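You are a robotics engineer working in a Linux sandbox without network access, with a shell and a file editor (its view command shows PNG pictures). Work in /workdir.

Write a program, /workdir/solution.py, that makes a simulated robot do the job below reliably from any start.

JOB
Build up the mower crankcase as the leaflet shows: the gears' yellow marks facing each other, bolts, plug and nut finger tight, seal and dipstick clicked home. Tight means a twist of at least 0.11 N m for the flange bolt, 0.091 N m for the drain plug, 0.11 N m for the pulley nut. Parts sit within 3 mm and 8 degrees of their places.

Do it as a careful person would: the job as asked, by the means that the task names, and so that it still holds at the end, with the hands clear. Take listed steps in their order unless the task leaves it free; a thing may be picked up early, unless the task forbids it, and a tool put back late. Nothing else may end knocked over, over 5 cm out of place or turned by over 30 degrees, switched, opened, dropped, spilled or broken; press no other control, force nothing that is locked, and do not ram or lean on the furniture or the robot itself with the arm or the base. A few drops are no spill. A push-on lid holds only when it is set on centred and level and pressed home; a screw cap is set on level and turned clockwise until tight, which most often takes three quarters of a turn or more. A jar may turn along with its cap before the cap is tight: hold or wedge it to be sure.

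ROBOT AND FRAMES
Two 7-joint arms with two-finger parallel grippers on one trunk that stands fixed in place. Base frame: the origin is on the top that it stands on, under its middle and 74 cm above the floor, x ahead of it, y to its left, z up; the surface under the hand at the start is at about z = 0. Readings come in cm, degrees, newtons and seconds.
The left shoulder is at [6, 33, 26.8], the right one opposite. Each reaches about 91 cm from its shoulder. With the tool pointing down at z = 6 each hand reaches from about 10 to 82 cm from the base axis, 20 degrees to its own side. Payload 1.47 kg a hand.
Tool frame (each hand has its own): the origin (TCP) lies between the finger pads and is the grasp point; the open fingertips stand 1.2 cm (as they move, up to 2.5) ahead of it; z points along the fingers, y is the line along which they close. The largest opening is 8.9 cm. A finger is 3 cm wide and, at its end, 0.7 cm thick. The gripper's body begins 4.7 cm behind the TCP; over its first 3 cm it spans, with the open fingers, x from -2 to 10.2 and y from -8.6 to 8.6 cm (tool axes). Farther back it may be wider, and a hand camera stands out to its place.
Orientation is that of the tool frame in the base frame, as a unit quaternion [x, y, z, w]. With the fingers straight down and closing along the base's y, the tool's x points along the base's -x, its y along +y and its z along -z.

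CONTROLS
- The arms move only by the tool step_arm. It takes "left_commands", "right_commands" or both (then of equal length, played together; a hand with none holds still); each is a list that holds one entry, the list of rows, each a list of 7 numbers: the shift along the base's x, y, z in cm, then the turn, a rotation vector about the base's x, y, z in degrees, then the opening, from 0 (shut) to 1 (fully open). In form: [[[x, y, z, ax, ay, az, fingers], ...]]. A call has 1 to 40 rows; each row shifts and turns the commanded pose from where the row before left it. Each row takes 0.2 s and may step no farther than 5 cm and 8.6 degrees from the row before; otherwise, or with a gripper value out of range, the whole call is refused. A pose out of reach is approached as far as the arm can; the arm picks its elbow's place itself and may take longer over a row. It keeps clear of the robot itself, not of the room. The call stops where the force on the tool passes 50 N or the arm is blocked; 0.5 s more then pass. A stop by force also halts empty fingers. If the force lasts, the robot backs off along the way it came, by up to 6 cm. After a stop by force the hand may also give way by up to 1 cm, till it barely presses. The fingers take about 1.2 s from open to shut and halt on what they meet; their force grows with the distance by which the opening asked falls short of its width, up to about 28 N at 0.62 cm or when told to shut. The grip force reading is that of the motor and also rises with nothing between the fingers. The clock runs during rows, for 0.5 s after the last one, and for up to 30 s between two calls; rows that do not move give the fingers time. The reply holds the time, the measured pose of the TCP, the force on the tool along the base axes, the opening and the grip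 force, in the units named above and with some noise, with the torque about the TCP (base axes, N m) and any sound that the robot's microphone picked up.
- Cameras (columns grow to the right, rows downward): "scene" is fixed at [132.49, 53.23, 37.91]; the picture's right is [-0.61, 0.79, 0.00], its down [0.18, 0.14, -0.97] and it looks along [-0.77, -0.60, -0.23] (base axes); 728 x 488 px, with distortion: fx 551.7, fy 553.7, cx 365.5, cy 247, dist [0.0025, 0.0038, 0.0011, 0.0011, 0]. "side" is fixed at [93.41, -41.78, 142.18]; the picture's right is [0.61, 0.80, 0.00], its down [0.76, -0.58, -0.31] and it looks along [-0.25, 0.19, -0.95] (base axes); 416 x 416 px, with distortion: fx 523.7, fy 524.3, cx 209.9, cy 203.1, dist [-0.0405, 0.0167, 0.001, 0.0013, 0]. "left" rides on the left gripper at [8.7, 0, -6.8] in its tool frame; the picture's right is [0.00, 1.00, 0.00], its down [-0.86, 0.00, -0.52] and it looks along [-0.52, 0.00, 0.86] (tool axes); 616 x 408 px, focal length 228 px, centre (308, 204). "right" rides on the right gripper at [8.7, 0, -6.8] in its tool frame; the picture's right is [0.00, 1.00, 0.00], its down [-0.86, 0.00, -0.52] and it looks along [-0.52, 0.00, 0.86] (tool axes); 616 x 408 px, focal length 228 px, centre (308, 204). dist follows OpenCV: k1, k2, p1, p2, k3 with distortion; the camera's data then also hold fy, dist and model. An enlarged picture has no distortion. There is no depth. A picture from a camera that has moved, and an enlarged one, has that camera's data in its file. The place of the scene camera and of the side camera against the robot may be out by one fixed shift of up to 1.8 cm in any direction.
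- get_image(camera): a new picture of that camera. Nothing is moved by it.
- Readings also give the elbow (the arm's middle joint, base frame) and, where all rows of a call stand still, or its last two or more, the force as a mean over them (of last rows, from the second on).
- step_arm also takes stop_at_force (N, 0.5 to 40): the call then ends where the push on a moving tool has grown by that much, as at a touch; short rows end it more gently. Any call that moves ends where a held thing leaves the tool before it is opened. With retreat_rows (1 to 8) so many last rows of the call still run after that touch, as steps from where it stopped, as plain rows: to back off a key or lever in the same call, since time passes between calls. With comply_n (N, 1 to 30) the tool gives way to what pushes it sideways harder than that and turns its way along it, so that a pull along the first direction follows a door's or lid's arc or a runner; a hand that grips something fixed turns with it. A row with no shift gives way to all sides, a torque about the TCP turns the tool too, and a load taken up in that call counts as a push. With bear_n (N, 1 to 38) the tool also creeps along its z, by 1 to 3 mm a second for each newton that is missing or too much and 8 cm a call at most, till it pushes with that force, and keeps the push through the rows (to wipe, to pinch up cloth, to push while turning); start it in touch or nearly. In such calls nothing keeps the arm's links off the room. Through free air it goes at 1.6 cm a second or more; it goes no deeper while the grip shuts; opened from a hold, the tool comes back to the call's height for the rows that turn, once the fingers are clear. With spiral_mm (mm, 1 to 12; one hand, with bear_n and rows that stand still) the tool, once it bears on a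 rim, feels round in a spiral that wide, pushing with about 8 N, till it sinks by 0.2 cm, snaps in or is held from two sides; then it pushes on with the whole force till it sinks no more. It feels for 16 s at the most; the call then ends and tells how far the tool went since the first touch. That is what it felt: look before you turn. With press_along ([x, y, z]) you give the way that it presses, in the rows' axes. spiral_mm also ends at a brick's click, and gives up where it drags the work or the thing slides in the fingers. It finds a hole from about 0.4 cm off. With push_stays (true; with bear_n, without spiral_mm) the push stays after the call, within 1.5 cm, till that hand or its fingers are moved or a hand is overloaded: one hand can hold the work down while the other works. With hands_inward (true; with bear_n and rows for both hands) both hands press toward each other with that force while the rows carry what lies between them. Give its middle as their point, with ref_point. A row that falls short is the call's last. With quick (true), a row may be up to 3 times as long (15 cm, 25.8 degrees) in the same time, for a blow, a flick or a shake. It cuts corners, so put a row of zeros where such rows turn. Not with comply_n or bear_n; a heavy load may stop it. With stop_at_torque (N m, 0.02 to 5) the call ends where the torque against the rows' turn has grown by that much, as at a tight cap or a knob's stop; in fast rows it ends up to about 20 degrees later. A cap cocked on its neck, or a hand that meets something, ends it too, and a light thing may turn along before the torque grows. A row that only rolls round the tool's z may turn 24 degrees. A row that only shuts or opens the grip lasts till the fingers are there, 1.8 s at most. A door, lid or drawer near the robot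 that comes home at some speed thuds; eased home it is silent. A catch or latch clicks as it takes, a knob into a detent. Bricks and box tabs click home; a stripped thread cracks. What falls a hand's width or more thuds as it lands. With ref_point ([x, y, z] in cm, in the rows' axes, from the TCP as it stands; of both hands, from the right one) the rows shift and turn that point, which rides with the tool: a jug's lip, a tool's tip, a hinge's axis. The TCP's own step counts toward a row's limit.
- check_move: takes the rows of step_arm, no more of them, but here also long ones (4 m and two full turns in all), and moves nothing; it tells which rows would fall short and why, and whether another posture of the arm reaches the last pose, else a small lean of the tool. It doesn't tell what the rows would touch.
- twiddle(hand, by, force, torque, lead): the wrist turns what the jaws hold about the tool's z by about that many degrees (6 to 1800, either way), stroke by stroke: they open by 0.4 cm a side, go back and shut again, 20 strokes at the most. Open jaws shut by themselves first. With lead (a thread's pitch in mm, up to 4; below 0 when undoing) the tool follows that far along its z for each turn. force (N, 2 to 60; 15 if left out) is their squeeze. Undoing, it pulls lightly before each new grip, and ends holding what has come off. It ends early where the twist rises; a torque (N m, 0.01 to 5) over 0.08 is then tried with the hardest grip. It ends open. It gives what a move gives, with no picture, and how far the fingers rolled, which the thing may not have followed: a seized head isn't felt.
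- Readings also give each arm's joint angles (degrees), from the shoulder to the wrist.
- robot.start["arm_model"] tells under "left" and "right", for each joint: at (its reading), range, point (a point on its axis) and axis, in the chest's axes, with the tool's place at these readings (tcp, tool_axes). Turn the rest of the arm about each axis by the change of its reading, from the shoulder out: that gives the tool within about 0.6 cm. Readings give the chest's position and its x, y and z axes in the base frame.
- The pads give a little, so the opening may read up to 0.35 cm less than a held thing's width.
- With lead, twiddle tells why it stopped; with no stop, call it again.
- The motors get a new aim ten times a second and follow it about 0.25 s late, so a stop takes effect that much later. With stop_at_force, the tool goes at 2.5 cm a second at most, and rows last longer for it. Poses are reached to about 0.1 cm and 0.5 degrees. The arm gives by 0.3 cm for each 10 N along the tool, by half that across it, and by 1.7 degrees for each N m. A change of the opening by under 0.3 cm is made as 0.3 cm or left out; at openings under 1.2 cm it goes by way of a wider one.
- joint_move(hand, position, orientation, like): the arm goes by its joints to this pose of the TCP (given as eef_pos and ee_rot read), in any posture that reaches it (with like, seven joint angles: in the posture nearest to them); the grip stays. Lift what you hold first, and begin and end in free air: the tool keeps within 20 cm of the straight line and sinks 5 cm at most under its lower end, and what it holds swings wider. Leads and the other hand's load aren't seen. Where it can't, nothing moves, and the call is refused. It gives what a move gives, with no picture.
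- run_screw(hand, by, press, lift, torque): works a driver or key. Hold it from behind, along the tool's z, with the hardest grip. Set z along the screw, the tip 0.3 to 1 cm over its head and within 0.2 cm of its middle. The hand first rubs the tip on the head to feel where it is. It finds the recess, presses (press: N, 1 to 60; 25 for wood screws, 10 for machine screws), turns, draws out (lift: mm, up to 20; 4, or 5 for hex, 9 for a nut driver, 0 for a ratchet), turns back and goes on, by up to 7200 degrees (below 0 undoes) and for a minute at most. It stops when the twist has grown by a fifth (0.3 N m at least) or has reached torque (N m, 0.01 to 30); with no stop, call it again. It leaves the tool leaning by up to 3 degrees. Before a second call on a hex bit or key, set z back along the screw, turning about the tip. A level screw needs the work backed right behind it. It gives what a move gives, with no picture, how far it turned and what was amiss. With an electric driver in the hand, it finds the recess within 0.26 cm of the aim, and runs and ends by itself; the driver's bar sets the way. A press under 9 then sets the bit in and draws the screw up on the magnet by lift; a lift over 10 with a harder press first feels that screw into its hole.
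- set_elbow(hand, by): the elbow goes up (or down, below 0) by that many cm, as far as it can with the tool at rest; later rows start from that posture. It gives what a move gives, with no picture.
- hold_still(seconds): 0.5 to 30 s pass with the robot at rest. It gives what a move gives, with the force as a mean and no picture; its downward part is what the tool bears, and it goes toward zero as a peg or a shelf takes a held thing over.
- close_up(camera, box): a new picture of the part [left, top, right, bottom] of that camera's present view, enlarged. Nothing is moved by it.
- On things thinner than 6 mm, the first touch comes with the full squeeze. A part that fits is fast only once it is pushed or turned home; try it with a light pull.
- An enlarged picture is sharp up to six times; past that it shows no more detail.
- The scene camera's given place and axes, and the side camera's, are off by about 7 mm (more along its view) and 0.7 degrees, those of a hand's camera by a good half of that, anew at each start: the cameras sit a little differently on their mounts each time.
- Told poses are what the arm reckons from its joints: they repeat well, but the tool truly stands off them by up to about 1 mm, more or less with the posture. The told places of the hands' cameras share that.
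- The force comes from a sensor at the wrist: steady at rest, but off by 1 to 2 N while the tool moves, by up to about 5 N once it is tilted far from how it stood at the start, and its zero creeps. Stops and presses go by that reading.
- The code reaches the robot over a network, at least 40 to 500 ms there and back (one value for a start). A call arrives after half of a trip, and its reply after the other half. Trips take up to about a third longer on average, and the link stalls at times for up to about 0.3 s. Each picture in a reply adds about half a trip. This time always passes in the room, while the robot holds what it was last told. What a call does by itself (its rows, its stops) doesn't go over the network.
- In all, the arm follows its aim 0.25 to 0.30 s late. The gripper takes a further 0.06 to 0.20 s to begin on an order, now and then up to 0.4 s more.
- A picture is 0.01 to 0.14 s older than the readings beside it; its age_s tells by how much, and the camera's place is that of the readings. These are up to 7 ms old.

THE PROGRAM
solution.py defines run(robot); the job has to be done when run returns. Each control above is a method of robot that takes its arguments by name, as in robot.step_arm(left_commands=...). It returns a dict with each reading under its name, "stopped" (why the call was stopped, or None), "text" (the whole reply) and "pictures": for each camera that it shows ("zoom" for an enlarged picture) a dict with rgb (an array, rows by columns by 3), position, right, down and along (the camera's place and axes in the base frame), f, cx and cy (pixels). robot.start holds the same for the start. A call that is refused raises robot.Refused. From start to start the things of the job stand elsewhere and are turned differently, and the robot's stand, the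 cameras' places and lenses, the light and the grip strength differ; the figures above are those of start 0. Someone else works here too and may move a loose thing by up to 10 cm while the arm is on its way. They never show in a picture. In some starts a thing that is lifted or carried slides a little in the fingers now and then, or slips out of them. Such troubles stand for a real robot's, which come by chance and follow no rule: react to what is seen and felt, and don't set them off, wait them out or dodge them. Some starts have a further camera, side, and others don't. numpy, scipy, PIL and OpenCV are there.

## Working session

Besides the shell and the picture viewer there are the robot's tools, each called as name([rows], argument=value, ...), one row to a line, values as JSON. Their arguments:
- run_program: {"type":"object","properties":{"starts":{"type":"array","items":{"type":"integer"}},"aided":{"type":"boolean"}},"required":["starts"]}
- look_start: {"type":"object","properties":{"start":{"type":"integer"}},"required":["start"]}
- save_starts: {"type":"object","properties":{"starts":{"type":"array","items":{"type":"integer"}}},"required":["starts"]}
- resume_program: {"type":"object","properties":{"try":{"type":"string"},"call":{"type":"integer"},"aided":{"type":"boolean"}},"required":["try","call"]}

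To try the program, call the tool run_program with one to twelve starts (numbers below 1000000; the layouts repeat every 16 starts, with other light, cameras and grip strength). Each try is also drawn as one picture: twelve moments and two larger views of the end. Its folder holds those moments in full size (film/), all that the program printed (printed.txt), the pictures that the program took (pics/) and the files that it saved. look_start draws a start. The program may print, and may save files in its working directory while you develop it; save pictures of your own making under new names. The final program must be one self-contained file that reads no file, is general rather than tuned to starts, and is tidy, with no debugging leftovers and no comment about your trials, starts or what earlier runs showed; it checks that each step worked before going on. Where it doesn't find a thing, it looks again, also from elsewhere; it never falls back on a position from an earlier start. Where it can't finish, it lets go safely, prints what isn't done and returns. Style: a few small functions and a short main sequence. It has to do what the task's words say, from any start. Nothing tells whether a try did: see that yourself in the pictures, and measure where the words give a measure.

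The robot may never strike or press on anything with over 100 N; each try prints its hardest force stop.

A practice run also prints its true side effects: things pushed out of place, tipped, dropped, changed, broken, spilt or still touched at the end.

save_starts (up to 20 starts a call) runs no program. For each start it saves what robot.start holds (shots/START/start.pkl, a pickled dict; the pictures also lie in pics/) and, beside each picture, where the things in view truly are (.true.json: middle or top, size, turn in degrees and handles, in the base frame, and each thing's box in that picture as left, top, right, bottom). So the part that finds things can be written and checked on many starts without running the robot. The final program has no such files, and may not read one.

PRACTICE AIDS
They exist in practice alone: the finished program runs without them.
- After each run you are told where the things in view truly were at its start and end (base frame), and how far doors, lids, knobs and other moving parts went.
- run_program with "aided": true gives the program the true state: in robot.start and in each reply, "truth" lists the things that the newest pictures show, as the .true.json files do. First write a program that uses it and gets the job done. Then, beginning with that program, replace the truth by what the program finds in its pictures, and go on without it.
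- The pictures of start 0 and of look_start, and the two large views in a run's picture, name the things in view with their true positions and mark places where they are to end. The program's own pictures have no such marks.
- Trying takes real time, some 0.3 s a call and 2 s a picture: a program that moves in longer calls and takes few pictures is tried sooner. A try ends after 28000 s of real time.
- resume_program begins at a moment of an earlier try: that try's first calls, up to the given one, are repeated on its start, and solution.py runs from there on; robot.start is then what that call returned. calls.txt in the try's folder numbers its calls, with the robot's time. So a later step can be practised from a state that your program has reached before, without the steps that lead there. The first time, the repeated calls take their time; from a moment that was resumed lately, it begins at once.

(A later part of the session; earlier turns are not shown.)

```bash
cd /workdir && cat src/c_models.py src/d_search.py
```

```text
# ---------------------------------------------------------------- the case and its parts
# Places are given in the case's frame: under its middle, at the height of the table.

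BOARD, RIM = 1.0, 9.48
LID = RIM + 0.2
CRANK, CAM_BORE, GOVERNOR_PIN = (0, -1.85), (0, 3.55), (0, -5.45)
CRANK_STEPS = [(1.4, 7.63), (1.1, 9.4), (1.0, 13.5), (0.8, 15.5), (0.5, 17.15)]
BOLT_HOLES = [(5.1, 8.46), (-5.1, -8.46), (5.1, -8.46), (-5.1, 8.46)]
DOWEL_HOLES = [(-6.05, -4.0), (6.05, 4.0)]
DIPSTICK_HOLE, DRAIN_HOLE = (2.9, -5.95), (2.2, 5.15)


def rounded_box(x, y, radius, z):
    angles = np.radians([90 * k + a for k in range(5) for a in (0, 30, 60, 90)][:17])
    corners = np.repeat([(1, 1), (-1, 1), (-1, -1), (1, -1), (1, 1)], 4, 0)[:17] * [x - radius, y - radius]
    return np.c_[corners + radius * np.c_[np.cos(angles), np.sin(angles)], np.full(17, z)]


def joint_face(z):
    """The outline that case, gasket and cover share: a rounded box with six eyes."""
    lines = [[(-2.5, 8.77 * s, z), (2.5, 8.77 * s, z)] for s in (1, -1)]
    lines += [[(5.42 * s, -5.9 * s, z), (5.42 * s, 3.1 * s, z)] for s in (1, -1)]
    for x, y in BOLT_HOLES + DOWEL_HOLES:
        corner = (x, y) in BOLT_HOLES
        eye = ring(1.1 if corner else 1.04, z, x, y)[1:]
        lines += [ring(0.45 if corner else 0.55, z, x, y),
                  np.roll(eye, 230 - 2 * round(heading((x, 0.6 * y * corner))), 0)[:460]]
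    return lines


def teeth(count, root, tooth_at):
    """Cross-section of a gear of radius 1 with a tooth at the angle tooth_at."""
    def section(angle):
        phase = np.abs(wrap((np.degrees(angle) - tooth_at) * count / 360, 1))
        return np.interp(phase, (0.035, 0.175, 0.25), (1, (1 + root) / 2, root))
    return section


def rod(*profile, section=None):
    return [(0, profile[0][1]), *profile, (0, profile[-1][1])], section


def tube(*profile):
    return profile, None


class Part:
    """A kind of part. Its frame has the origin under it and stands as it is built in.

    rests: the tilts in which it may lie about. period: the turn about z after which its shape looks
    the same (0 if it is round). mark: a spot of yellow paint. flat: the edge of a D-shaped hole.
    """

    def __init__(self, name, colour, shape, rests=(0,), period=0, count=1, mark=None, flat=None, pieces=None):
        self.name, self.colour, self.shape, self.count = name, colour, shape, count
        self.rests, self.period, self.mark, self.flat = rests, period, mark, flat
        self.pieces = pieces or shape.pieces
        self.points = np.vstack(self.pieces)
        self.height, self.radius = self.points[:, 2].max(), norm(self.points[:, :2]).max()
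        self.middle, self.flip = np.array([0, 0, self.height / 2]), shift(z=self.height) @ turn(X, 180)

    def attitudes(self, rest):
        """Ways to lie on a level top at this tilt, with the middle over the origin."""
        upright = rest % 180 == 0
        step = np.clip(30 / self.radius, 4, 20) if upright else 15
        for angle in np.arange(0, max(self.period, 1) if upright else 360, step):
            pose = turn(Z, angle) @ turn(Y, rest) @ shift(*-self.middle)
            yield shift(z=-carry(pose, self.points)[:, 2].min()) @ pose


def slab(lines, bottom=0.0):
    points = np.vstack([dotted(line, 0.7)[:, :3] for line in lines])
    return np.vstack([points, points * [1, 1, 0] + bottom * Z])


def eyes(z):
    return [slab([ring(1.1, z, *hole)]) for hole in BOLT_HOLES + DOWEL_HOLES]


def band(z):
    """Convex pieces that together make up the gasket."""
    outer, inner = rounded_box(5.42, 8.77, 2.87, z), rounded_box(4.7, 8.05, 2.15, z)
    return [slab([outer[k:k + 3], inner[k:k + 3]]) for k in range(15)] + eyes(z)


CASE = Shape(lines=[*joint_face(RIM), rounded_box(4.7, 8.05, 2.15, RIM)], spacing=0.2)
CRANK_GEAR = Part('crank gear', 'grey', Shape(
    rod((1.97, 0), (1.97, 0.98), section=teeth(16, 0.77, 90)), rod((1.45, 0.98), (1.45, 1.8)),
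    lines=[ring(1.16, 1.8)], bore=1.15), period=22.5, mark=(0, 1.33, 1.85))
CAMSHAFT = Part('camshaft', 'grey', Shape(
    rod((3.8, 2.7), (3.8, 3.62), section=teeth(32, 0.875, 95.625)),
    rod((0.7, 3.62), (0.7, 5.72), (0.52, 6.0)), rod((0.52, 0), (0.7, 0.28), (0.7, 2.7)),
    lines=[ring(2.9, 3.62), ring(1.1, 3.62)], spacing=0.15), rests=(0, 41), period=11.25, mark=(0, -2.2, 3.62))
GOVERNOR_GEAR = Part('governor gear', 'grey', Shape(
    rod((1.97, 0), (1.97, 0.92), section=teeth(16, 0.77, 101.25)), rod((1.22, 0.92), (1.22, 1.37)),
    lines=[ring(0.84, 1.39), ring(0.335, 1.39)]), period=22.5)
SPOOL = Part('governor spool', 'red', Shape(
    rod((0.9, 0), (0.9, 0.15), (0.62, 0.15), (0.62, 1.68), (0.52, 1.8)), spacing=0.08), rests=(0, 99, 180))
THRUST_WASHER = Part('thrust washer', 'orange', Shape(tube((0.98, 0), (1.7, 0), (1.7, 0.19), (0.98, 0.19))))
BEARING = Part('bearing', 'blue', Shape(
    tube((0.98, 0), (2.0, 0), (2.0, 1.1), (1.92, 1.2), (1.03, 1.2), (0.98, 1.1)),
    lines=[ring(1.67, 1.2), ring(1.27, 1.2)]))
DOWEL = Part('dowel', 'steel', Shape(
    rod((0.37, 0), (0.5, 0.14), (0.5, 2.26), (0.37, 2.4)), spacing=0.08), rests=(0, 65, 90), count=2)
GASKET = Part('gasket', 'green', Shape(
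    lines=[*joint_face(0.2), rounded_box(4.7, 8.05, 2.15, 0.2)], spacing=0.2), period=180, pieces=band(0.2))
BOSSES = [ring(2.2, 3.1, *CRANK), ring(0.85, 2.1, *DIPSTICK_HOLE), ring(0.93, 2.35, *DRAIN_HOLE)]
COVER = Part('cover', 'grey', Shape(lines=[
    *joint_face(1.6), *BOSSES, ring(1.74, 3.1, *CRANK), ring(0.54, 2.1, *DIPSTICK_HOLE),
    ring(0.57, 2.35, *DRAIN_HOLE)], spacing=0.2),
    period=360, pieces=[slab([rounded_box(5.42, 8.77, 2.87, 1.6)]), *eyes(1.6), *(slab([boss], 1.6) for boss in BOSSES)])
BOLT = Part('bolt', 'steel', Shape(
    rod((0.3, 0), (0.38, 0.1), (0.38, 2.58), (0.9, 2.58), (0.9, 2.71)),
    rod((0.652, 2.71), (0.652, 3.61), (0.575, 3.7), section=hexagon), spacing=0.1),
    rests=(0, 55, 78, 100, 180), period=60, count=4)
SEAL = Part('seal', 'red', Shape(tube(
    (0.96, 0.1), (1.06, 0), (1.5, 0), (1.6, 0.1), (1.6, 0.9), (1.5, 1.0), (1.06, 1.0), (0.96, 0.9))), rests=(0, 35))
DIPSTICK = Part('dipstick', 'yellow', Shape(rod(
    (0.11, 0), (0.2, 0.1), (0.2, 3.33), (0.34, 3.33), (0.47, 3.47), (0.47, 4.04), (1.0, 4.04), (1.0, 5.67),
    (0.8, 5.8)), spacing=0.1), rests=(0, 90))
PLUG = Part('drain plug', 'yellow', Shape(
    rod((0.355, 0), (0.47, 0.12), (0.47, 0.9), (1.0, 0.9), (1.0, 1.02)),
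    rod((0.8, 1.02), (0.8, 2.1), section=hexagon), spacing=0.1), rests=(0, 98, 180), period=60)
PULLEY = Part('pulley', 'grey', Shape(
    rod((2.7, 0), (2.7, 0.18), (1.9, 0.8), (1.9, 1.2), (2.7, 1.82), (2.7, 2.0)), lines=[ring(0.84, 2.0)], bore=0.8),
    flat=Shape(lines=[[(-0.5, y, z), (0.5, y, z)] for y, z in ((-0.67, 2.0), (-0.6, 1.92))], spacing=0.03))
PULLEY_WASHER = Part('pulley washer', 'grey', Shape(tube((0.57, 0), (1.48, 0), (1.48, 0.3), (0.57, 0.3))))
NUT = Part('nut', 'steel', Shape(
    rod((0.82, 0), (0.82, 1.1), section=hexagon), lines=[ring(0.61, 1.1), ring(0.61, 0)], bore=0.53, spacing=0.08),
    rests=(0, 30, 90), period=60)
LARGE = [CAMSHAFT, BEARING, PULLEY, CRANK_GEAR, GOVERNOR_GEAR, DIPSTICK, PLUG, SEAL, SPOOL, THRUST_WASHER,
         PULLEY_WASHER]
SMALL = [BOLT, NUT, DOWEL]
KIT = [part for part in [GASKET, COVER, *LARGE, *SMALL] for _ in range(part.count)]

# The fittings of the kit's board, as boxes: middle x, middle y, half length, half width, top.
CASE_BOXES = [(0, 0, 6.2, 9.6, RIM), (0, 0, 7.1, 5.1, RIM), (-9.2, -1.85, 3.2, 3.6, 8.3), (*CRANK, 1, 1, 17.2)]
FITTINGS = [(0, 0, 16, 41, BOARD), (0, 0, 7.5, 11, 1.8), (5, 17.5, 1.15, 1.15, 5.0), (9.5, -25, 1.3, 1.3, 2.5),
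            (13, 24.5, 1.15, 1.15, 2.2), (7, -39, 0.3, 0.3, 2.2), (5, -16.5, 0.85, 0.85, 2.1),
            (5, -16.5, 1.9, 0.25, 1.9), (5, 33, 0.45, 0.45, 2.3), (5, 33, 1.7, 0.25, 1.9),
            *[(13, y, 1.15, 1.15, 1.8) for y in (-9, -4)], *[(-8, y, 6.3, 0.35, 2.0) for y in (-22, -33)],
            *[(13, y, 0.95, 0.95, 3.55) for y in (2, 7.5, 13, 18.5)]]
TABLE_FRONT, LEAFLET_FRONT = 69.5, 31.0


# ---------------------------------------------------------------- finding things in pictures

class Thing:
    """One part, its pose and how well that suits the pictures."""

    def __init__(self, part, pose, score=1.0):
        self.part, self.pose, self.score = part, pose, score
        self.vague = False

    @property
    def middle(self):
        return carry(self.pose, self.part.middle)

    @property
    def points(self):
        return carry(self.pose, self.part.points)

    @property
    def span(self):
        """The heights of its lowest and its highest point."""
        return np.percentile(self.points[:, 2], (0, 100))

    @property
    def on_case(self):
        return self.middle[2] > 5.7

    def overlaps(self, other):
        return norm((self.middle - other.middle)[:2]) < 0.5 + min(self.part.radius, other.part.radius)

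    def gap_to(self, other):
        """From this thing's middle to the other's nearest point, seen from above."""
        return norm((other.points - self.middle)[:, :2]).min()

    def same(self, other):
        """Whether the other thing, which is well seen, is what was taken for this one."""
        return self.gap_to(other) < 0.6 if self.vague else self.part is other.part and self.overlaps(other)


CAMERA = frame([8.66, 0, -6.8], np.array([[0, 1, 0], [-0.856, 0, -0.517], [-0.517, 0, 0.856]]).T)


def calibrate(views, case):
    """The camera's true place on the hand, the case's pose and the error left, in pixels."""
    points = CASE.marks[::10, :3]
    seen = [view.project(carry(fit(CASE, case, [view], (.8, .8, .8, .5, .5, .5), searches=2)[0], points))
            for _, view in views]

    def errors(x):
        for tool, view in views:
            view.pose = tool @ nudge(CAMERA, x[:6])
        placed = carry(nudge(case, np.r_[x[6:8], 0, 0, 0, x[8]]), points)
        return np.ravel([view.project(placed) - pixels for (_, view), pixels in zip(views, seen)])

    x = optimize.least_squares(errors, np.zeros(9)).x
    return nudge(CAMERA, x[:6]), nudge(case, np.r_[x[6:8], 0, 0, 0, x[8]]), errors(x).std()


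def scan(shape, poses, view, reach, step):
    """Each pose slid sideways, by up to reach, to where its edges match best; the best come first."""
    slides = np.mgrid[-reach:reach + 1e-6:step, -reach:reach + 1e-6:step, 0:1].reshape(3, -1).T
    slack = round(0.6 * step * view.f / norm(poses[0][:3, 3] - view.pose[:3, 3]))
    fields, found = view.fields(max(slack, 1)), []
    for pose in poses:
        points, _, normals = view.trace(shape, pose)
        if len(points) > 20:
            some = np.linspace(0, len(points) - 1, min(len(points), 120)).astype(int)
            bins = np.round(np.arctan2(normals[some, 1], normals[some, 0]) * 8 / np.pi).astype(int) % 8
            u, v = np.moveaxis(view.project(points[some] + slides[:, None]) + 0.5, -1, 0).astype(int)
            merit = fields[bins, v.clip(0, fields.shape[1] - 1), u.clip(0, fields.shape[2] - 1)].mean(1)
            found.append((merit.max(), shift(*slides[merit.argmax()]) @ pose))
    return [pose for _, pose in sorted(found, key=lambda entry: -entry[0])]


def tints(view):
    """Logarithm of red over green and of blue over green for every pixel."""
    level = np.log(cv2.GaussianBlur(view.rgb.astype('f4'), (0, 0), 1) + 8)
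    return level[..., ::2] - level[..., 1:2]


def colours(view):
    """Masks of the parts' colours, judged against the tint of the wooden board."""
    tint = tints(view) - view.wood
    wooden = (np.abs(tint + [0, 0.03]) < [0.15, 0.1]).all(-1)
    red, blue = np.moveaxis(tint - (np.median(tint[wooden], 0) if wooden.mean() > 0.1 else 0), -1, 0)
    grey = (blue > 0.11) & (blue < 0.45) & (red > -0.24) & (red < 0.2)
    return {'grey': grey, 'steel': grey & (view.rgb[..., 1] > 32), 'blue': blue > 0.45,
            'red': (red > 0.38) & (blue > -0.35), 'orange': (red > 0.15) & (blue < -0.2) & (red > -0.6 * blue),
            'yellow': (blue < -0.5) & (red < 0.45), 'green': (red < -0.25) & (blue < 0.4)}


def box_corners(x, y, half_x, half_y, top):
    return np.array(list(itertools.product((x - half_x, x + half_x), (y - half_y, y + half_y), (0, top))))


def floor_at(case, point):
    x, y, _ = carry(inv(case), point)
    return BOARD if abs(x) < FITTINGS[0][2] and abs(y) < FITTINGS[0][3] else 0.0


def yellowness(part, pose, views):
    """How yellow the views are, at most, where the part's mark should be."""
    spot = carry(pose, part.mark)[None]
    seen = [view.sample(view.rgb, view.project(spot)[None])[0, 0] + 8.0 for view in views if view.shows(spot)[0]]
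    return max((np.log(green / blue) for _, green, blue in seen), default=0.0)


def orient(part, pose, views):
    """The pose turned about the part's axis so that its flats or its mark lie as in the views."""
    if part.mark:
        turns, merit = np.arange(0, 360, part.period), lambda turned: yellowness(part, turned, views)
    elif part.flat:
        turns, merit = np.arange(0, 360, 2), lambda turned: match(part.flat, turned, views)
    else:
        turns, merit = range(0, 60 if part.period == 60 else 1, 8), lambda turned: match(part.shape, turned, views)
    return max((pose @ turn(Z, angle) for angle in turns), key=merit)


def guesses(part, spots, floor, view):
    """Likely poses of a part whose patch in the view covers these spots."""
    middle = spots.mean(0)
    spread, ways = np.linalg.eigh(np.cov(spots[:, :2].T))
    place = shift(*cv2.minEnclosingCircle(np.float32(spots[:, :2]))[0], floor)
    slender = part.height > 3 * part.radius
    for rest in part.rests:
        poses = [place @ attitude for attitude in part.attitudes(rest)]
        if slender and rest % 180:
            for way in (ways[:, 1], -ways[:, 1]) if spread[1] > 1.5 * spread[0] else ():
                yield place @ turn(Z, heading(way)) @ next(part.attitudes(rest))
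        else:
            reach = 0.5 + 0.3 * norm(spots - middle).max()
            yield from scan(part.shape, poses, view, reach, 0.08 + 0.05 * reach)[:2]


def coverage(part, pose, view, patch):
    """How well (0 to 1) the part would cover a patch of the picture and little else."""
    body = view.silhouette(carry(pose, part.points))
    if part.shape.solids:
        rows, columns = np.nonzero(body)
        behind = view.ray(np.c_[columns, rows], carry(pose, part.points)[:, 2].min())
        body[rows, columns] = part.shape.hides(carry(inv(pose), behind), carry(inv(pose), view.pose[:3, 3]))
    shared = (body & patch).sum()
    return shared / patch.sum() * (shared / (body.sum() + 1)) ** 0.3


def patches(view, mask):
    """Each patch of the mask as its pixels, their convex hull and the radius (cm) of the circle round it."""
    scale = view.f / view.pose[2, 3] / 1.1
    mask = cv2.morphologyEx(mask.astype('u1'), cv2.MORPH_OPEN, np.ones((3, 3)))
    mask = cv2.morphologyEx(mask, cv2.MORPH_CLOSE, np.ones((int(0.35 * scale) | 1,) * 2))
    for outline in cv2.findContours(mask, cv2.RETR_EXTERNAL, cv2.CHAIN_APPROX_SIMPLE)[0]:
        if cv2.contourArea(cv2.convexHull(outline)) > 0.25 * scale ** 2:
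            hull = cv2.fillConvexPoly(np.zeros_like(mask), cv2.convexHull(outline), 1) > 0
            yield hull & (mask > 0), hull, cv2.minEnclosingCircle(outline)[1] / scale


def candidates(part, views, mask, case, *likely):
    """The Things of this kind that the patches of the mask, which belongs to the first view, may be."""
    view, lean = views[0], 30 / (part.shape.size + 1)
    for pixels, hull, radius in patches(view, mask):
        if not 0.5 * part.radius < radius < 0.9 * part.shape.size:
            continue
        patch = hull if part in (GASKET, COVER, BEARING) else pixels
        half = min(part.height / 2, part.radius)
        floor = floor_at(case, view.ray(np.argwhere(patch).mean(0)[::-1], BOARD + half))
        spots = view.ray(np.argwhere(patch)[:, ::-1], floor + half)
        for pose in [*likely, *guesses(part, spots, floor, view)]:
            pose = fit(part.shape, orient(part, pose, views), views, (.25, .25, .4, lean, lean, lean))[0]
            if part.period == 60:
                pose = fit(part.shape, orient(part, pose, views), views, (.1, .1, .2, 4, 4, 4))[0]
            pose = orient(part, pose, views) if part.mark or part.flat else pose
            score = match(part.shape, pose, views) * coverage(part, pose, view, patch)
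            sunk = carry(pose, part.points)[:, 2].min() < floor - 0.8
            if sunk or part.mark and yellowness(part, pose, views) < 0.7:
                score *= 0.6
            yield Thing(part, pose, score * view.shows(carry(pose, part.points)).mean())


def hunt(thing, views):
    """The ways in which the thing may lie near its place, judged by edges alone."""
    part, poses = thing.part, [thing.pose]
    for rest in {*part.rests, 15, 30, 50}:
        attitudes = [shift(*thing.middle[:2], thing.points[:, 2].min()) @ way for way in part.attitudes(rest)]
        poses += scan(part.shape, attitudes, views[0], 1.6, 0.12)[:2]
    for pose in poses:
        pose = fit(part.shape, pose, views, (.15, .15, 1.0, 7, 7, 7), searches=2)[0]
        pose, score = fit(part.shape, orient(part, pose, views), views, (.1, .1, .2, 3, 3, 3))
        yield Thing(part, orient(part, pose, views) if part.mark or part.flat else pose, score)


def level(thing, views):
    """Sets a thing that stands nearly level quite level, unless the views speak against it."""
    shape, pose = thing.part.shape, thing.pose
    spin = np.degrees(np.cross(pose[:3, 2], Z)) * np.sign(pose[2, 2])
    if norm(spin) < 12:
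        upright = shift(*thing.middle) @ turn(spin) @ shift(*-thing.middle) @ pose
        upright, score = fit(shape, upright, views, (.05, .05, .1, 0, 0, 1))
        thing.pose = upright if score > match(shape, pose, views) - 0.02 else pose


def changes(before, view):
    """Mask of what looks different in two views of the case from nearly the same place."""
    old = before.sample(before.rgb, before.project(view.ray(np.dstack(np.indices(view.blind.shape)[::-1]), RIM)))
    new, old = (cv2.GaussianBlur(np.log(rgb.astype('f4') + 25), (0, 0), 1) for rgb in (view.rgb, old))
    new -= np.median(new - old, (0, 1))
    beyond = np.maximum(new - cv2.dilate(old, np.ones((3, 3))), cv2.erode(old, np.ones((3, 3))) - new)
    return beyond.max(2) > 0.12


def free_colours(view, case, known):
    """The colour masks without the case, the known things and what lies beyond the table."""
    ahead = view.ray(np.dstack(np.indices(view.blind.shape)[::-1]), 0)[..., 0]
    free = (ahead < TABLE_FRONT + 1) & (ahead > LEAFLET_FRONT - 5) & (view.blind == 0)
    for box in CASE_BOXES:
        free &= ~view.silhouette(carry(case, box_corners(*box)), 2)
    for thing in known:
        if thing.part is not GASKET:
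            free &= ~view.silhouette(thing.points, 2)
    masks = {name: mask & free for name, mask in colours(view).items()}
    masks['green'] &= view.silhouette(carry(case, box_corners(*FITTINGS[0])))
    return masks


def inventory(views, case, wanted):
    """The wanted parts that the views show. Small steel parts are only noted, each as a standing bolt."""
    things = []
    for group in ([GASKET, COVER], LARGE):
        masks = [free_colours(view, case, things) for view in views]
        seen = [thing for part in group if part in wanted for view, mask in zip(views, masks)
                for thing in candidates(part, [view], mask[part.colour], case)]
        for thing in sorted(seen, key=lambda thing: -thing.score):
            if thing.score > 0.3 and not any(thing.part is other.part or thing.overlaps(other) for other in things):
                things.append(thing)
    spots = []
    for view in views:
        for pixels, _, radius in patches(view, free_colours(view, case, things)['steel']):
            place = view.ray(np.argwhere(pixels).mean(0)[::-1], 2.0) * [1, 1, 0]
            if radius < 4:
                spots.append(Thing(BOLT, shift(*place), (tints(view) - view.wood)[pixels, 1].mean()))
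    for spot in sorted(spots, key=lambda spot: -spot.score):
        if not any(spot.overlaps(other) for other in things):
            spot.vague = True
            things.append(spot)
    return things
```

```bash
cd /workdir && cat src/e_hand.py src/f_bench.py
```

```text
# ---------------------------------------------------------------- hands and the room they need

FULL_GAP = 8.88


class Failure(Exception):
    """A step did not work; the message tells what was seen or felt."""


class Slip(Failure):
    """A part has left the fingers on its way."""


class Refusal(Failure):
    """The robot has refused a call."""


class OutOfSight(Failure):
    """No camera can be brought to see a place."""


def fingertip(gap):
    """How far the fingertips stand ahead of the TCP at this opening."""
    return 5.5 * np.sqrt(1 - ((gap - 1.79) / 11) ** 2) - 3.0


def skin(x, y, z, spacing):
    """Points on the faces of the box with these ranges."""
    axes = [np.linspace(low, high, int(np.ceil(abs(high - low) / spacing)) + 1) for low, high in (x, y, z)]
    grid = np.stack(np.meshgrid(*axes, indexing='ij'), -1)
    outer = np.ones(grid.shape[:3], bool)
    outer[1:-1, 1:-1, 1:-1] = False
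    return grid[outer]


PAD = np.vstack([skin((-1.25, 1.25), (0, 0.7), (-0.3, 0), 0.3), skin((-1.55, 1.55), (0, 0.7), (-3.9, -0.3), 0.35)])
FINGER = [PAD, skin((-0.9, 0.9), (0.7, 1.15), (-3.9, -0.9), 0.5), skin((-1.5, 1.5), (0.1, 1.7), (-5.2, -3.9), 0.6),
          skin((-1.5, 1.5), (0.1, 3.4), (-6.0, -5.2), 0.7), skin((-1.0, 1.0), (0.1, 4.4), (-8.0, -6.0), 0.8)]
BODY = np.vstack([skin((-2.3, 3.6), (-5.3, 5.3), (-8, -4.6), 0.8), skin((-6, 5), (-5.3, 5.3), (-28, -7.8), 1.5),
                  skin((7.5, 12), (-2.6, 2.6), (-11, -5.8), 1.0)])


def fingers(gap):
    """The pieces of both fingers, as points in the tool's frame."""
    return [(piece + [0, gap / 2, fingertip(gap)]) * [1, side, 1] for side in (1, -1) for piece in FINGER]


def gripper(*gaps):
    return np.vstack([BODY, *(piece for gap in gaps for piece in fingers(gap))])


class Relief:
    """Height of whatever stands at each spot round the case."""
    CELL, CORNER = 0.1, np.array([-45, -75])

    def __init__(self, case):
        self.to_case = inv(case)
        x, y = np.mgrid[:800, :1500] * self.CELL + self.CORNER[:, None, None]
        self.height = np.clip((LEAFLET_FRONT + 1 - case[0, 3] - x) * 2.5, 0, 30) * (np.abs(y + case[1, 3]) < 28)
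        self.height = self.height.astype('f4')
        for box in FITTINGS + CASE_BOXES[2:3]:
            self.add(box_corners(*box))
        self.add(rounded_box(5.42, 8.77, 2.87, RIM))
        self.add(rounded_box(4.7, 8.05, 2.15, 6.0), replace=True)
        self.add(box_corners(-3, CRANK[1], 2, 0.7, 7.0))
        for centre, steps in [*[(hole, [(1.1, RIM)]) for hole in BOLT_HOLES + DOWEL_HOLES],
                              (CRANK, [(3.2, 7.0), *CRANK_STEPS]), (GOVERNOR_PIN, [(0.8, 7.6), (0.3, 10.25)])]:
            for radius, top in steps:
                self.add(ring(radius, top, *centre))

    def add(self, points, replace=False):
        """Raises the convex hull of the points (in the case's frame) to the highest of them."""
        cells = np.int32((points[:, 1::-1] - self.CORNER[::-1]) / self.CELL + 0.5)
        (left, top), (right, bottom) = cells.min(0).clip(0), cells.max(0).clip(0) + 1
        height = self.height[top:bottom, left:right]
        inside = cv2.fillConvexPoly(np.zeros(height.shape, 'u1'), cv2.convexHull(cells - np.int32([left, top])), 1) > 0
        height[inside] = np.maximum(height[inside] * (not replace), points[:, 2].max())

    def with_parts(self, things):
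        """A copy in which these things stand too."""
        relief = copy.copy(self)
        relief.height = self.height.copy()
        for thing in things:
            for piece in thing.part.pieces:
                relief.add(carry(self.to_case @ thing.pose, piece))
        return relief

    def above(self, points):
        """How high each of the points (in the base frame) is above what stands there."""
        x, y, z = np.moveaxis(carry(self.to_case, points) - [*self.CORNER, 0], -1, 0)
        return z - self.height[np.int32(x / self.CELL + 0.5).clip(0, 799), np.int32(y / self.CELL + 0.5).clip(0, 1499)]

    def clearance(self, pose, points):
        return self.above(carry(pose, points)).min()

    def leeway(self, pose, points):
        """How far, up to 0.8, the points at this pose may stray sideways and stay clear; below 0 if they touch."""
        free, points = -1, carry(pose, points)
        for reach in (0, 0.1, 0.2, 0.35, 0.55, 0.8):
            if any(self.above(points + reach * way).min() < 0.05 for way in (X, Y, -X, -Y)):
                break
            free = reach
        return free

    def hidden(self, thing, eye):
        """The share of the thing's upper half that cannot be seen from eye."""
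        tops = thing.points[thing.points[:, 2] > thing.middle[2]][::3]
        return (self.above(np.linspace(tops, eye[None], 60)[3:]) < 0).any(0).mean()

    def grown(self, margin):
        """A copy in which everything is wider by this margin, or narrower if it is below 0."""
        relief, kernel = copy.copy(self), np.ones((2 * round(abs(margin) / self.CELL) + 1,) * 2)
        relief.height = (cv2.dilate if margin > 0 else cv2.erode)(self.height, kernel)
        return relief


def downward(position, yaw, pitch=0.0):
    """Tool pose with the fingers down; at yaw 0 the camera is on the robot's side."""
    return shift(*position) @ turn(Z, yaw) @ turn(Y, 180 + pitch)


def strides(start, goal, pace):
    """Equal rows, of pace cm at most, that lead from one pose to the other."""
    step = offset(start, goal)
    count = int(max(norm(step[:3]) / pace, norm(step[3:]) / 8)) + 1
    return [step / count] * count


class Hand:
    """One arm with its gripper and camera."""

    def __init__(self, robot, name, readings):
        self.robot, self.name, self.readings = robot, name, readings
        self.side = 1 if name == 'left' else -1
        self.model = {key: np.array(value) for key, value in robot.start['arm_model'][name].items()}
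        self.aim, self.opening = self.pose, FULL_GAP
        self.camera, self.case, self.wood = CAMERA, None, None
        self.load, self.source, self.snapped = None, None, False

    @property
    def pose(self):
        return frame(self.reading('eef_pos'), Rotation.from_quat(self.reading('ee_rot')).as_matrix())

    @property
    def gap(self):
        return float(self.reading('finger_gap'))

    @property
    def held(self):
        """The pose of the held part."""
        return self.pose @ self.load.pose

    def outward(self, point):
        """The level direction from the shoulder to a point."""
        return unit((point - self.model['point'][0]) * [1, 1, 0])

    def reading(self, key):
        return np.array(self.readings[f'{self.name}_{key}'])

    def call(self, control, **arguments):
        try:
            reply = getattr(self.robot, control)(**arguments)
        except self.robot.Refused as refusal:
            raise Refusal(refusal) from refusal
        self.readings.update(reply)
        self.snapped |= 'snap' in reply['text']
        if self.load and 'left the tool' in (reply['stopped'] or ''):
            name, self.load, self.aim = self.load.part.name, None, self.pose
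            raise Slip(f'the {name} slipped out of the fingers')
        return reply

    def forward(self, joints):
        """The tool's pose, and a point and the axis of each joint, at these joint angles."""
        chain, points, axes = shift(*self.robot.start['chest position']), [], []
        for point, axis, angle in zip(self.model['point'], self.model['axis'], joints - self.model['at']):
            points.append(carry(chain, point))
            axes.append(chain[:3, :3] @ axis)
            spin = turn(unit(axis), angle)
            chain = chain @ shift(*(point - spin[:3, :3] @ point)) @ spin
        return chain @ frame(self.model['tcp'], self.model['tool_axes'].T), np.array(points), np.array(axes)

    def joints_for(self, pose):
        """Joint angles that reach the pose with the elbow high and off the leaflet, or None."""
        bearing = heading(pose[:2, 3] - 20 * pose[:2, 2] - self.model['point'][0, :2])
        joints = np.array([-self.side * bearing, 20, 0, 85, 0, 75, 0])
        joints[6] = self.side * wrap(heading(self.forward(joints)[0][:3, 1]) - heading(pose[:3, 1])) * -1
        for _ in range(25):
            reached, points, axes = self.forward(joints)
            error = offset(reached, pose) * [1, 1, 1, 0.35, 0.35, 0.35]
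            if np.abs(error).max() < 0.03:
                joints[6] = wrap(joints[6])
                fits = joints[1] < (58.5 if joints[0] > -8 else 75) and joints[3] > 28 and abs(joints[6]) < 168
                return joints if fits and -90 < joints[5] < 170 and abs(joints[4]) < 165 else None
            slopes = np.vstack([np.cross(axes, reached[:3, 3] - points).T, 20 * axes.T]) * [1, 1, 0, 1, 1, 1, 1]
            step = np.degrees(slopes.T @ np.linalg.solve(slopes @ slopes.T + np.eye(6), error))
            joints = joints + step / max(1, np.abs(step).max() / 25)
        return None

    def points(self):
        """The gripper and what it holds, as points in the tool's frame."""
        return np.vstack([gripper(self.gap), *([self.load.points] if self.load else [])])

    def rows(self, rows, **options):
        """Plays rows of shifts and turns; tells why the call stopped, if it did."""
        for first in range(0, len(rows), 40):
            commands = [[*map(float, row), float(self.opening / FULL_GAP)] for row in rows[first:first + 40]]
            stopped = self.call('step_arm', **{f'{self.name}_commands': [commands]}, **options)['stopped']
            if stopped or 'bear_n' in options:
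                self.aim = self.pose
                return stopped
            for row in commands:
                self.aim = nudge(self.aim, row[:6])
        return None

    def move(self, goal, pace=4.0, rest=1, **options):
        """Straight to the goal, pace cm a row; tells why the call stopped, if it did."""
        return self.rows(strides(self.aim, goal, pace) + [np.zeros(6)] * rest, **options)

    def go(self, goal, pace=4.0, rest=1):
        stopped = self.move(goal, pace, rest)
        if 'left the tool' in (stopped or ''):
            stopped = self.move(goal, pace, rest)
        if stopped:
            raise Failure(f'the {self.name} arm stopped: {stopped}')

    def feel(self, goal, pace=0.45, force=6):
        """Slowly to the goal or to the first touch; tells how far from the goal it ended."""
        self.aim = self.pose
        self.move(goal, pace, stop_at_force=force)
        return norm(offset(self.pose, goal)[:3])

    def sink(self, distance, force=6):
        """Straight down by this far, or until it pushes with this force."""
        self.feel(shift(z=-distance) @ self.pose, 0.2, force)

    def push(self, distance, force):
        """Down by this far with up to this force, allowing for the arm, which gives way upwards and outwards."""
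        step = (distance + 0.03 * force) * Z + 0.007 * force * self.outward(self.pose[:3, 3])
        self.aim = self.pose
        self.move(shift(*-step) @ self.pose, 0.15, **({'stop_at_force': force} if force <= 40 else {}))

    def rise(self, distance, pace=1.5):
        self.go(shift(z=distance) @ self.aim, pace, rest=0)

    def grip(self, opening):
        self.opening = float(np.clip(opening, 0, FULL_GAP))
        if self.rows([np.zeros(6)]):
            self.rows([np.zeros(6)])

    def back_off(self, distance):
        self.go(self.aim @ shift(z=-distance), 1.5, rest=0)

    def swing(self, goal, joints):
        """To the goal by the joints or, where that is refused, straight."""
        quaternion = Rotation.from_matrix(goal[:3, :3]).as_quat()
        try:
            stopped = self.call('joint_move', hand=self.name, position=goal[:3, 3].tolist(),
                                orientation=quaternion.tolist(), like=joints.tolist())['stopped']
            self.aim = self.pose if stopped else goal
        except Refusal:
            stopped = self.move(goal, rest=0)
        if stopped:
            raise Failure(f'the {self.name} arm stopped: {stopped}')

    def raised(self, pose, level, relief):
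        """The pose lifted to this level, aslant if it is else out of reach, and the joints for it; or None."""
        for slant in (0, 0.3, 0.6):
            step = max(level - pose[2, 3], 0) * (Z - slant * self.outward(pose[:3, 3]))
            joints = self.joints_for(shift(*step) @ pose)
            way = (shift(*share * step) @ pose for share in np.linspace(0, 1, 12) if slant)
            if joints is not None and all(relief.clearance(at, self.points()) > 0 for at in way):
                return shift(*step) @ pose, joints
        return None

    def travel(self, goal, relief):
        """To the goal through free air: up as far as needed, across, and down."""
        points, now, relief = self.points(), self.aim, relief.grown(0.8)
        ends = [(now, self.reading('joint angles')), (goal, self.joints_for(goal))]
        for level in np.arange(min(now[2, 3], goal[2, 3]), 45, 2.0) if ends[1][1] is not None else ():
            ends = [self.raised(pose, level, relief) or last for pose, last in zip((now, goal), ends)]
            (start, first), (end, last) = ends
            sweep = np.abs(last - first).max()
            postures = np.linspace(first, last, int(sweep / 110) + 2)
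            stops = [start, *(self.forward(joints)[0] for joints in postures[1:-1]), end]
            arcs = (self.forward(joints)[0] for joints in np.linspace(first, last, 40))
            chords = (nudge(a, share * offset(a, b))
                      for a, b in zip(stops, stops[1:]) for share in np.linspace(0, 1, 20))
            if all(relief.clearance(pose, points) > 1.0 for pose in itertools.chain(arcs, chords)):
                if start[2, 3] > now[2, 3] + 0.05:
                    self.go(start, rest=0)
                for stop, joints in zip(stops[1:], postures[1:]):
                    self.swing(stop, joints) if sweep > 20 else self.go(stop, rest=0)
                return self.go(goal)
        raise Failure(f'the {self.name} arm finds no free way')

    def look(self, points=None, margin=0.6):
        """A picture from this hand, enlarged round the points (base frame) if any are given."""
        pose = self.pose @ self.camera
        if points is None:
            view = View(self.call('get_image', camera=self.name)['pictures'][self.name], pose)
        else:
            whole = self.robot.start['pictures'][self.name]
            local, size = carry(inv(pose), points), np.array(whole['rgb'].shape[1::-1])
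            pixels = [whole['cx'], whole['cy']] + whole['f'] * local[:, :2] / local[:, 2:].clip(1)
            half = np.maximum(np.ptp(pixels, axis=0) / 2 + margin * whole['f'] / local[:, 2].min(), size / 12)
            middle = np.clip((pixels.min(0) + pixels.max(0)) / 2, size / 12, size * 11 / 12)
            box = np.int32(np.clip([middle - half, middle + half], 0, size)).ravel().tolist()
            view = View(self.call('close_up', camera=self.name, box=box)['pictures']['zoom'], pose)
        for piece in fingers(self.gap):
            view.blind |= view.silhouette(carry(self.pose, piece), 2)
        view.wood = self.wood
        return view


# ---------------------------------------------------------------- the bench

class Bench:
    """Both hands, the case, the parts that lie about and those that are built in."""

    def __init__(self, robot):
        readings = dict(robot.start)
        self.hands = [Hand(robot, name, readings) for name in ('left', 'right')]
        self.case, self.loose, self.built, self.tried = shift(50), [], [], []
        self.ground, self.strays, self.before = Relief(self.case), itertools.cycle((0, -3, 1.5)), None

    @property
    def holder(self):
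        """The hand that holds a part, if any."""
        return next((hand for hand in self.hands if hand.load), None)

    def relief(self, without=None):
        return self.ground.with_parts(thing for thing in self.loose + self.built if thing is not without)

    def setbacks(self, pose):
        """What it costs to reach again for a place where a grasp has failed."""
        return 1.5 * sum(norm(pose[:3, 3] - other[:3, 3]) < 1 and np.vdot(pose[:3, :3], other[:3, :3]) > 2.88
                         for other in self.tried)

    def other(self, hand):
        return self.hands[hand is self.hands[0]]

    def park(self, hand):
        if hand.aim[1, 3] * hand.side < 47 or hand.aim[2, 3] < 25:
            hand.travel(downward((44, 48 * hand.side, 30), 180), self.relief())

    def bring(self, hand, goal):
        """Takes the hand to the goal after the other one has made room."""
        self.park(self.other(hand))
        relief = self.relief()
        for stop in self.detour(hand, goal, relief) if hand.load and hand.load.part.radius < 4 else ():
            hand.travel(stop, relief)
        hand.travel(goal, relief)

    def detour(self, hand, goal, relief):
        """Poses on the way to the goal that keep a held part from passing over more of the case than it must."""
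        start, end = (carry(inv(self.case) @ pose, hand.load.middle)[:2] for pose in (hand.aim, goal))
        corners = list(itertools.product((-9, 9), (-13, 13)))
        gates = [(-9, end[1]), (9, end[1]), (end[0], -13), (end[0], 13)]
        poses = {place: shift(*self.case[:3, :3] @ [*(place - end), 2]) @ goal for place in corners + gates}
        toll = {place: 1 + 3 * strain(hand, pose) + 99 * (relief.clearance(pose, hand.points()) < 1.5)
                for place, pose in poses.items()}

        def cost(way):
            line = dotted([start, *way, end], 0.5)[:, :2]
            return 0.5 * (np.abs(line) < (6.5, 10)).all(1).sum() + 0.06 * len(line) + sum(map(toll.get, way))
        ways = [(), *((place,) for place in poses), *itertools.product(corners, gates)]
        return [poses[place] for place in min(ways, key=cost)]

    def sight(self, hand, place):
        """The case's pose as it shows round this place from where the hand now stands."""
        top = ([Thing(Part('case', '', CASE, pieces=[CASE.marks[:, :3]]), self.case)]
               + [thing for thing in self.built if thing.part in (GASKET, COVER)])[-1]
        near = carry(top.pose, top.part.shape.marks[:, :3])
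        view = hand.look(near[np.argsort(norm((near - place)[:, :2]))[:len(near) // 3]], 0.3)
        if hand.load:
            view.blind |= view.silhouette(carry(hand.pose, hand.load.points), 3)
        expected = hand.case @ inv(self.case) @ top.pose
        seen, score = fit(top.part.shape, expected, [view], (.1, .1, .02, 0, 0, .1), shift(*place))
        return seen @ inv(expected) @ hand.case if score > 0.4 else hand.case

    def get_bearings(self):
        """Finds the case and, on it, how each camera really sits on its hand."""
        for hand in self.hands:
            for x, y, z in ((44, 5, 32), (41, -3, 35), (47, 10, 30)):
                self.bring(hand, downward((x, y * hand.side, z), 180, 15))
                view = hand.look(box_corners(50, 0, 12, 24, 0) + RIM * Z)
                case = scan(CASE, [shift(50) @ turn(Z, yaw) for yaw in range(-12, 13, 3)], view, 16, 0.3)[0]
                views = [(hand.pose, view)]
                for place, yaw in (((0, 0, 24), 90), ((0, 0, 24), 270), ((-3, 20 * hand.side, 28), 180)):
                    self.bring(hand, downward(carry(case, place), yaw))
                    views.append((hand.pose, hand.look(carry(case, CASE.marks[:, :3]), 1.5)))
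                camera, case, error = calibrate(views, case)
                if error < 1.5:
                    break
            else:
                raise Failure('the crankcase was not found')
            hand.camera, hand.case, self.case, self.ground = camera, case, case, Relief(case)

    def survey(self):
        """Looks the whole board over, each time from other places, and notes where the loose parts lie."""
        views, board = [], carry(self.case, np.mgrid[-15:16, -40:41, 1:2].reshape(3, -1).T)
        stray = next(self.strays)
        for hand in sorted(self.hands, key=lambda hand: abs(hand.aim[1, 3])):
            tiles = []
            for x, y in ((11, 11), (-8, 11), (-8, 35), (10, 35)):
                middle = carry(self.case, (x + stray, (y + stray) * hand.side, 0))
                self.bring(hand, downward(middle + (-7, 0, 32), 180, 15))
                tiles.append(hand.look(box_corners(*middle[:2], 12, 15, 0), 0))
            wood = [view.sample(tints(view), view.project(board[view.shows(board)])[None])[0] for view in tiles]
            for view in tiles:
                view.wood = hand.wood = np.median(np.vstack(wood), 0)
            views += tiles
        wanted = [part for part in KIT if sum(thing.part is part for thing in self.built) < part.count]
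        self.loose = [thing for thing in self.loose if thing.on_case] + inventory(views, self.case, wanted)

    def overview(self, hand):
        """A picture of the whole case, always from the same place."""
        hand.grip(2)
        self.bring(hand, downward(carry(self.case, (-8, 0, 30)), 180, 15))
        return hand.look(carry(self.case, box_corners(-2.5, 0, 10, 10, 0) + RIM * Z))

    def memorise(self):
        """Keeps a picture of the case as it is now."""
        hand = min(self.hands, key=lambda hand: abs(hand.aim[1, 3]))
        self.before = hand, self.overview(hand)

    def fallen(self, part):
        """What has turned up on the case since it was memorised, taken to be this part, or None."""
        hand, before = self.before
        view = self.overview(hand)
        within = np.any([view.silhouette(carry(self.case, box_corners(*box))) for box in CASE_BOXES], 0)
        found = [pixels for pixels, _, radius in patches(view, changes(before, view) & within) if radius > 0.6]
        if not found:
            return None
        middle, _ = cv2.minEnclosingCircle(np.float32(np.argwhere(max(found, key=np.sum))[:, ::-1]))
        sight = np.array([view.ray(middle, z) for z in np.arange(RIM + 7, 5, -0.1)])
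        relief = self.ground.with_parts(self.built)
        return Thing(part, shift(*sight[np.argmax(relief.above(sight) < 0)]), float(part in SMALL))

    def viewpoints(self, thing):
        """A hand and two poses for it, from which its camera sees the thing from above and aslant."""
        relief, around, heights = self.relief(), self.relief(thing), np.arange(6, 25, 2) + 1.5 * thing.part.radius
        for limit, height, hiding, lean in itertools.product((0.5, 9), heights, (0.1, 0.4), (0, 15)):
            for hand in sorted(self.hands, key=lambda hand: -hand.side * thing.middle[1]):
                now, points = heading(-hand.aim[:3, 0]), gripper(hand.gap)
                leaning = shift(*thing.middle) @ turn(np.cross(hand.outward(thing.middle), Z), lean)
                for yaw in sorted(range(0, 360, 30), key=lambda yaw: abs(wrap(yaw - now))):
                    aslant = leaning @ downward(height * Z, yaw)
                    poses = [aslant @ turn(Y, 10) @ shift(-8), aslant]
                    if all(around.hidden(thing, (pose @ hand.camera)[:3, 3]) < hiding
                           and relief.clearance(pose, points) > 2 and strain(hand, pose) < limit for pose in poses):
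                        return hand, poses
        raise OutOfSight(f'no hand gets near the {thing.part.name}')

    def regard(self, thing, margin):
        """Two close views of the thing, and the hand that took them."""
        hand, poses = self.viewpoints(thing)
        views = []
        for pose in poses:
            self.bring(hand, pose)
            views.append(hand.look(thing.points, margin))
        return hand, views

    def inspect(self, thing):
        """Replaces a loose thing by what a close look from two sides shows round it; gives what is at its place."""
        try:
            hand, views = self.regard(thing, 2.5)
        except OutOfSight:
            return None
        finally:
            self.loose.remove(thing)
        if thing.on_case:
            seen = [found for found in hunt(thing, views) if found.score > 0.45]
        else:
            masks = free_colours(views[0], self.case, [other for other in self.loose if other.part not in SMALL])
            seen = [found for part in (SMALL if thing.part in SMALL else [thing.part])
                    for found in candidates(part, views, masks[part.colour], hand.case, thing.pose)]
        away = {found: norm((found.middle - thing.middle)[:2]) for found in seen}
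        seen.sort(key=lambda found: 0.03 * away[found] + 0.05 * (tilt(found.pose) > 150) - found.score)
        kept = [found for found in seen if away[found] < 2.5 and found.score > 0.33][:1]
        for found in seen if thing.part in SMALL and not thing.on_case else ():
            if found.score > 0.45 and not any(found.overlaps(other) or found.gap_to(other) < 0.5 for other in kept):
                kept.append(found)
        for found in kept:
            level(found, views)
        self.loose = [other for other in self.loose if not any(map(other.same, kept))] + kept
        return kept[0] if kept and away[kept[0]] < 2.5 else None

    def promise(self, thing):
        """How much is to be hoped from going for this thing next."""
        return thing.score - 0.5 * sum(norm(pose[:3, 3] - thing.middle) < 5 for pose in self.tried)

    def find(self, part):
        """A loose part of this kind, freshly seen, with its neighbours known."""
        for _ in range(3):
            for _ in range(12):
                likely = [thing for thing in self.loose if (part in SMALL if thing.vague else thing.part is part)]
                found = likely and self.inspect(max(likely, key=self.promise))
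                if found and found.part is part:
                    for other in [other for other in self.loose if other.vague and other.gap_to(found) < 2.5]:
                        if other in self.loose:
                            self.inspect(other)
                    return min((thing for thing in self.loose if thing.part is part and not thing.vague),
                               key=lambda thing: norm(thing.middle - found.middle))
            self.survey()
            self.loose += filter(None, [self.fallen(part)])
        raise Failure(f'the {part.name} is nowhere to be seen')
```

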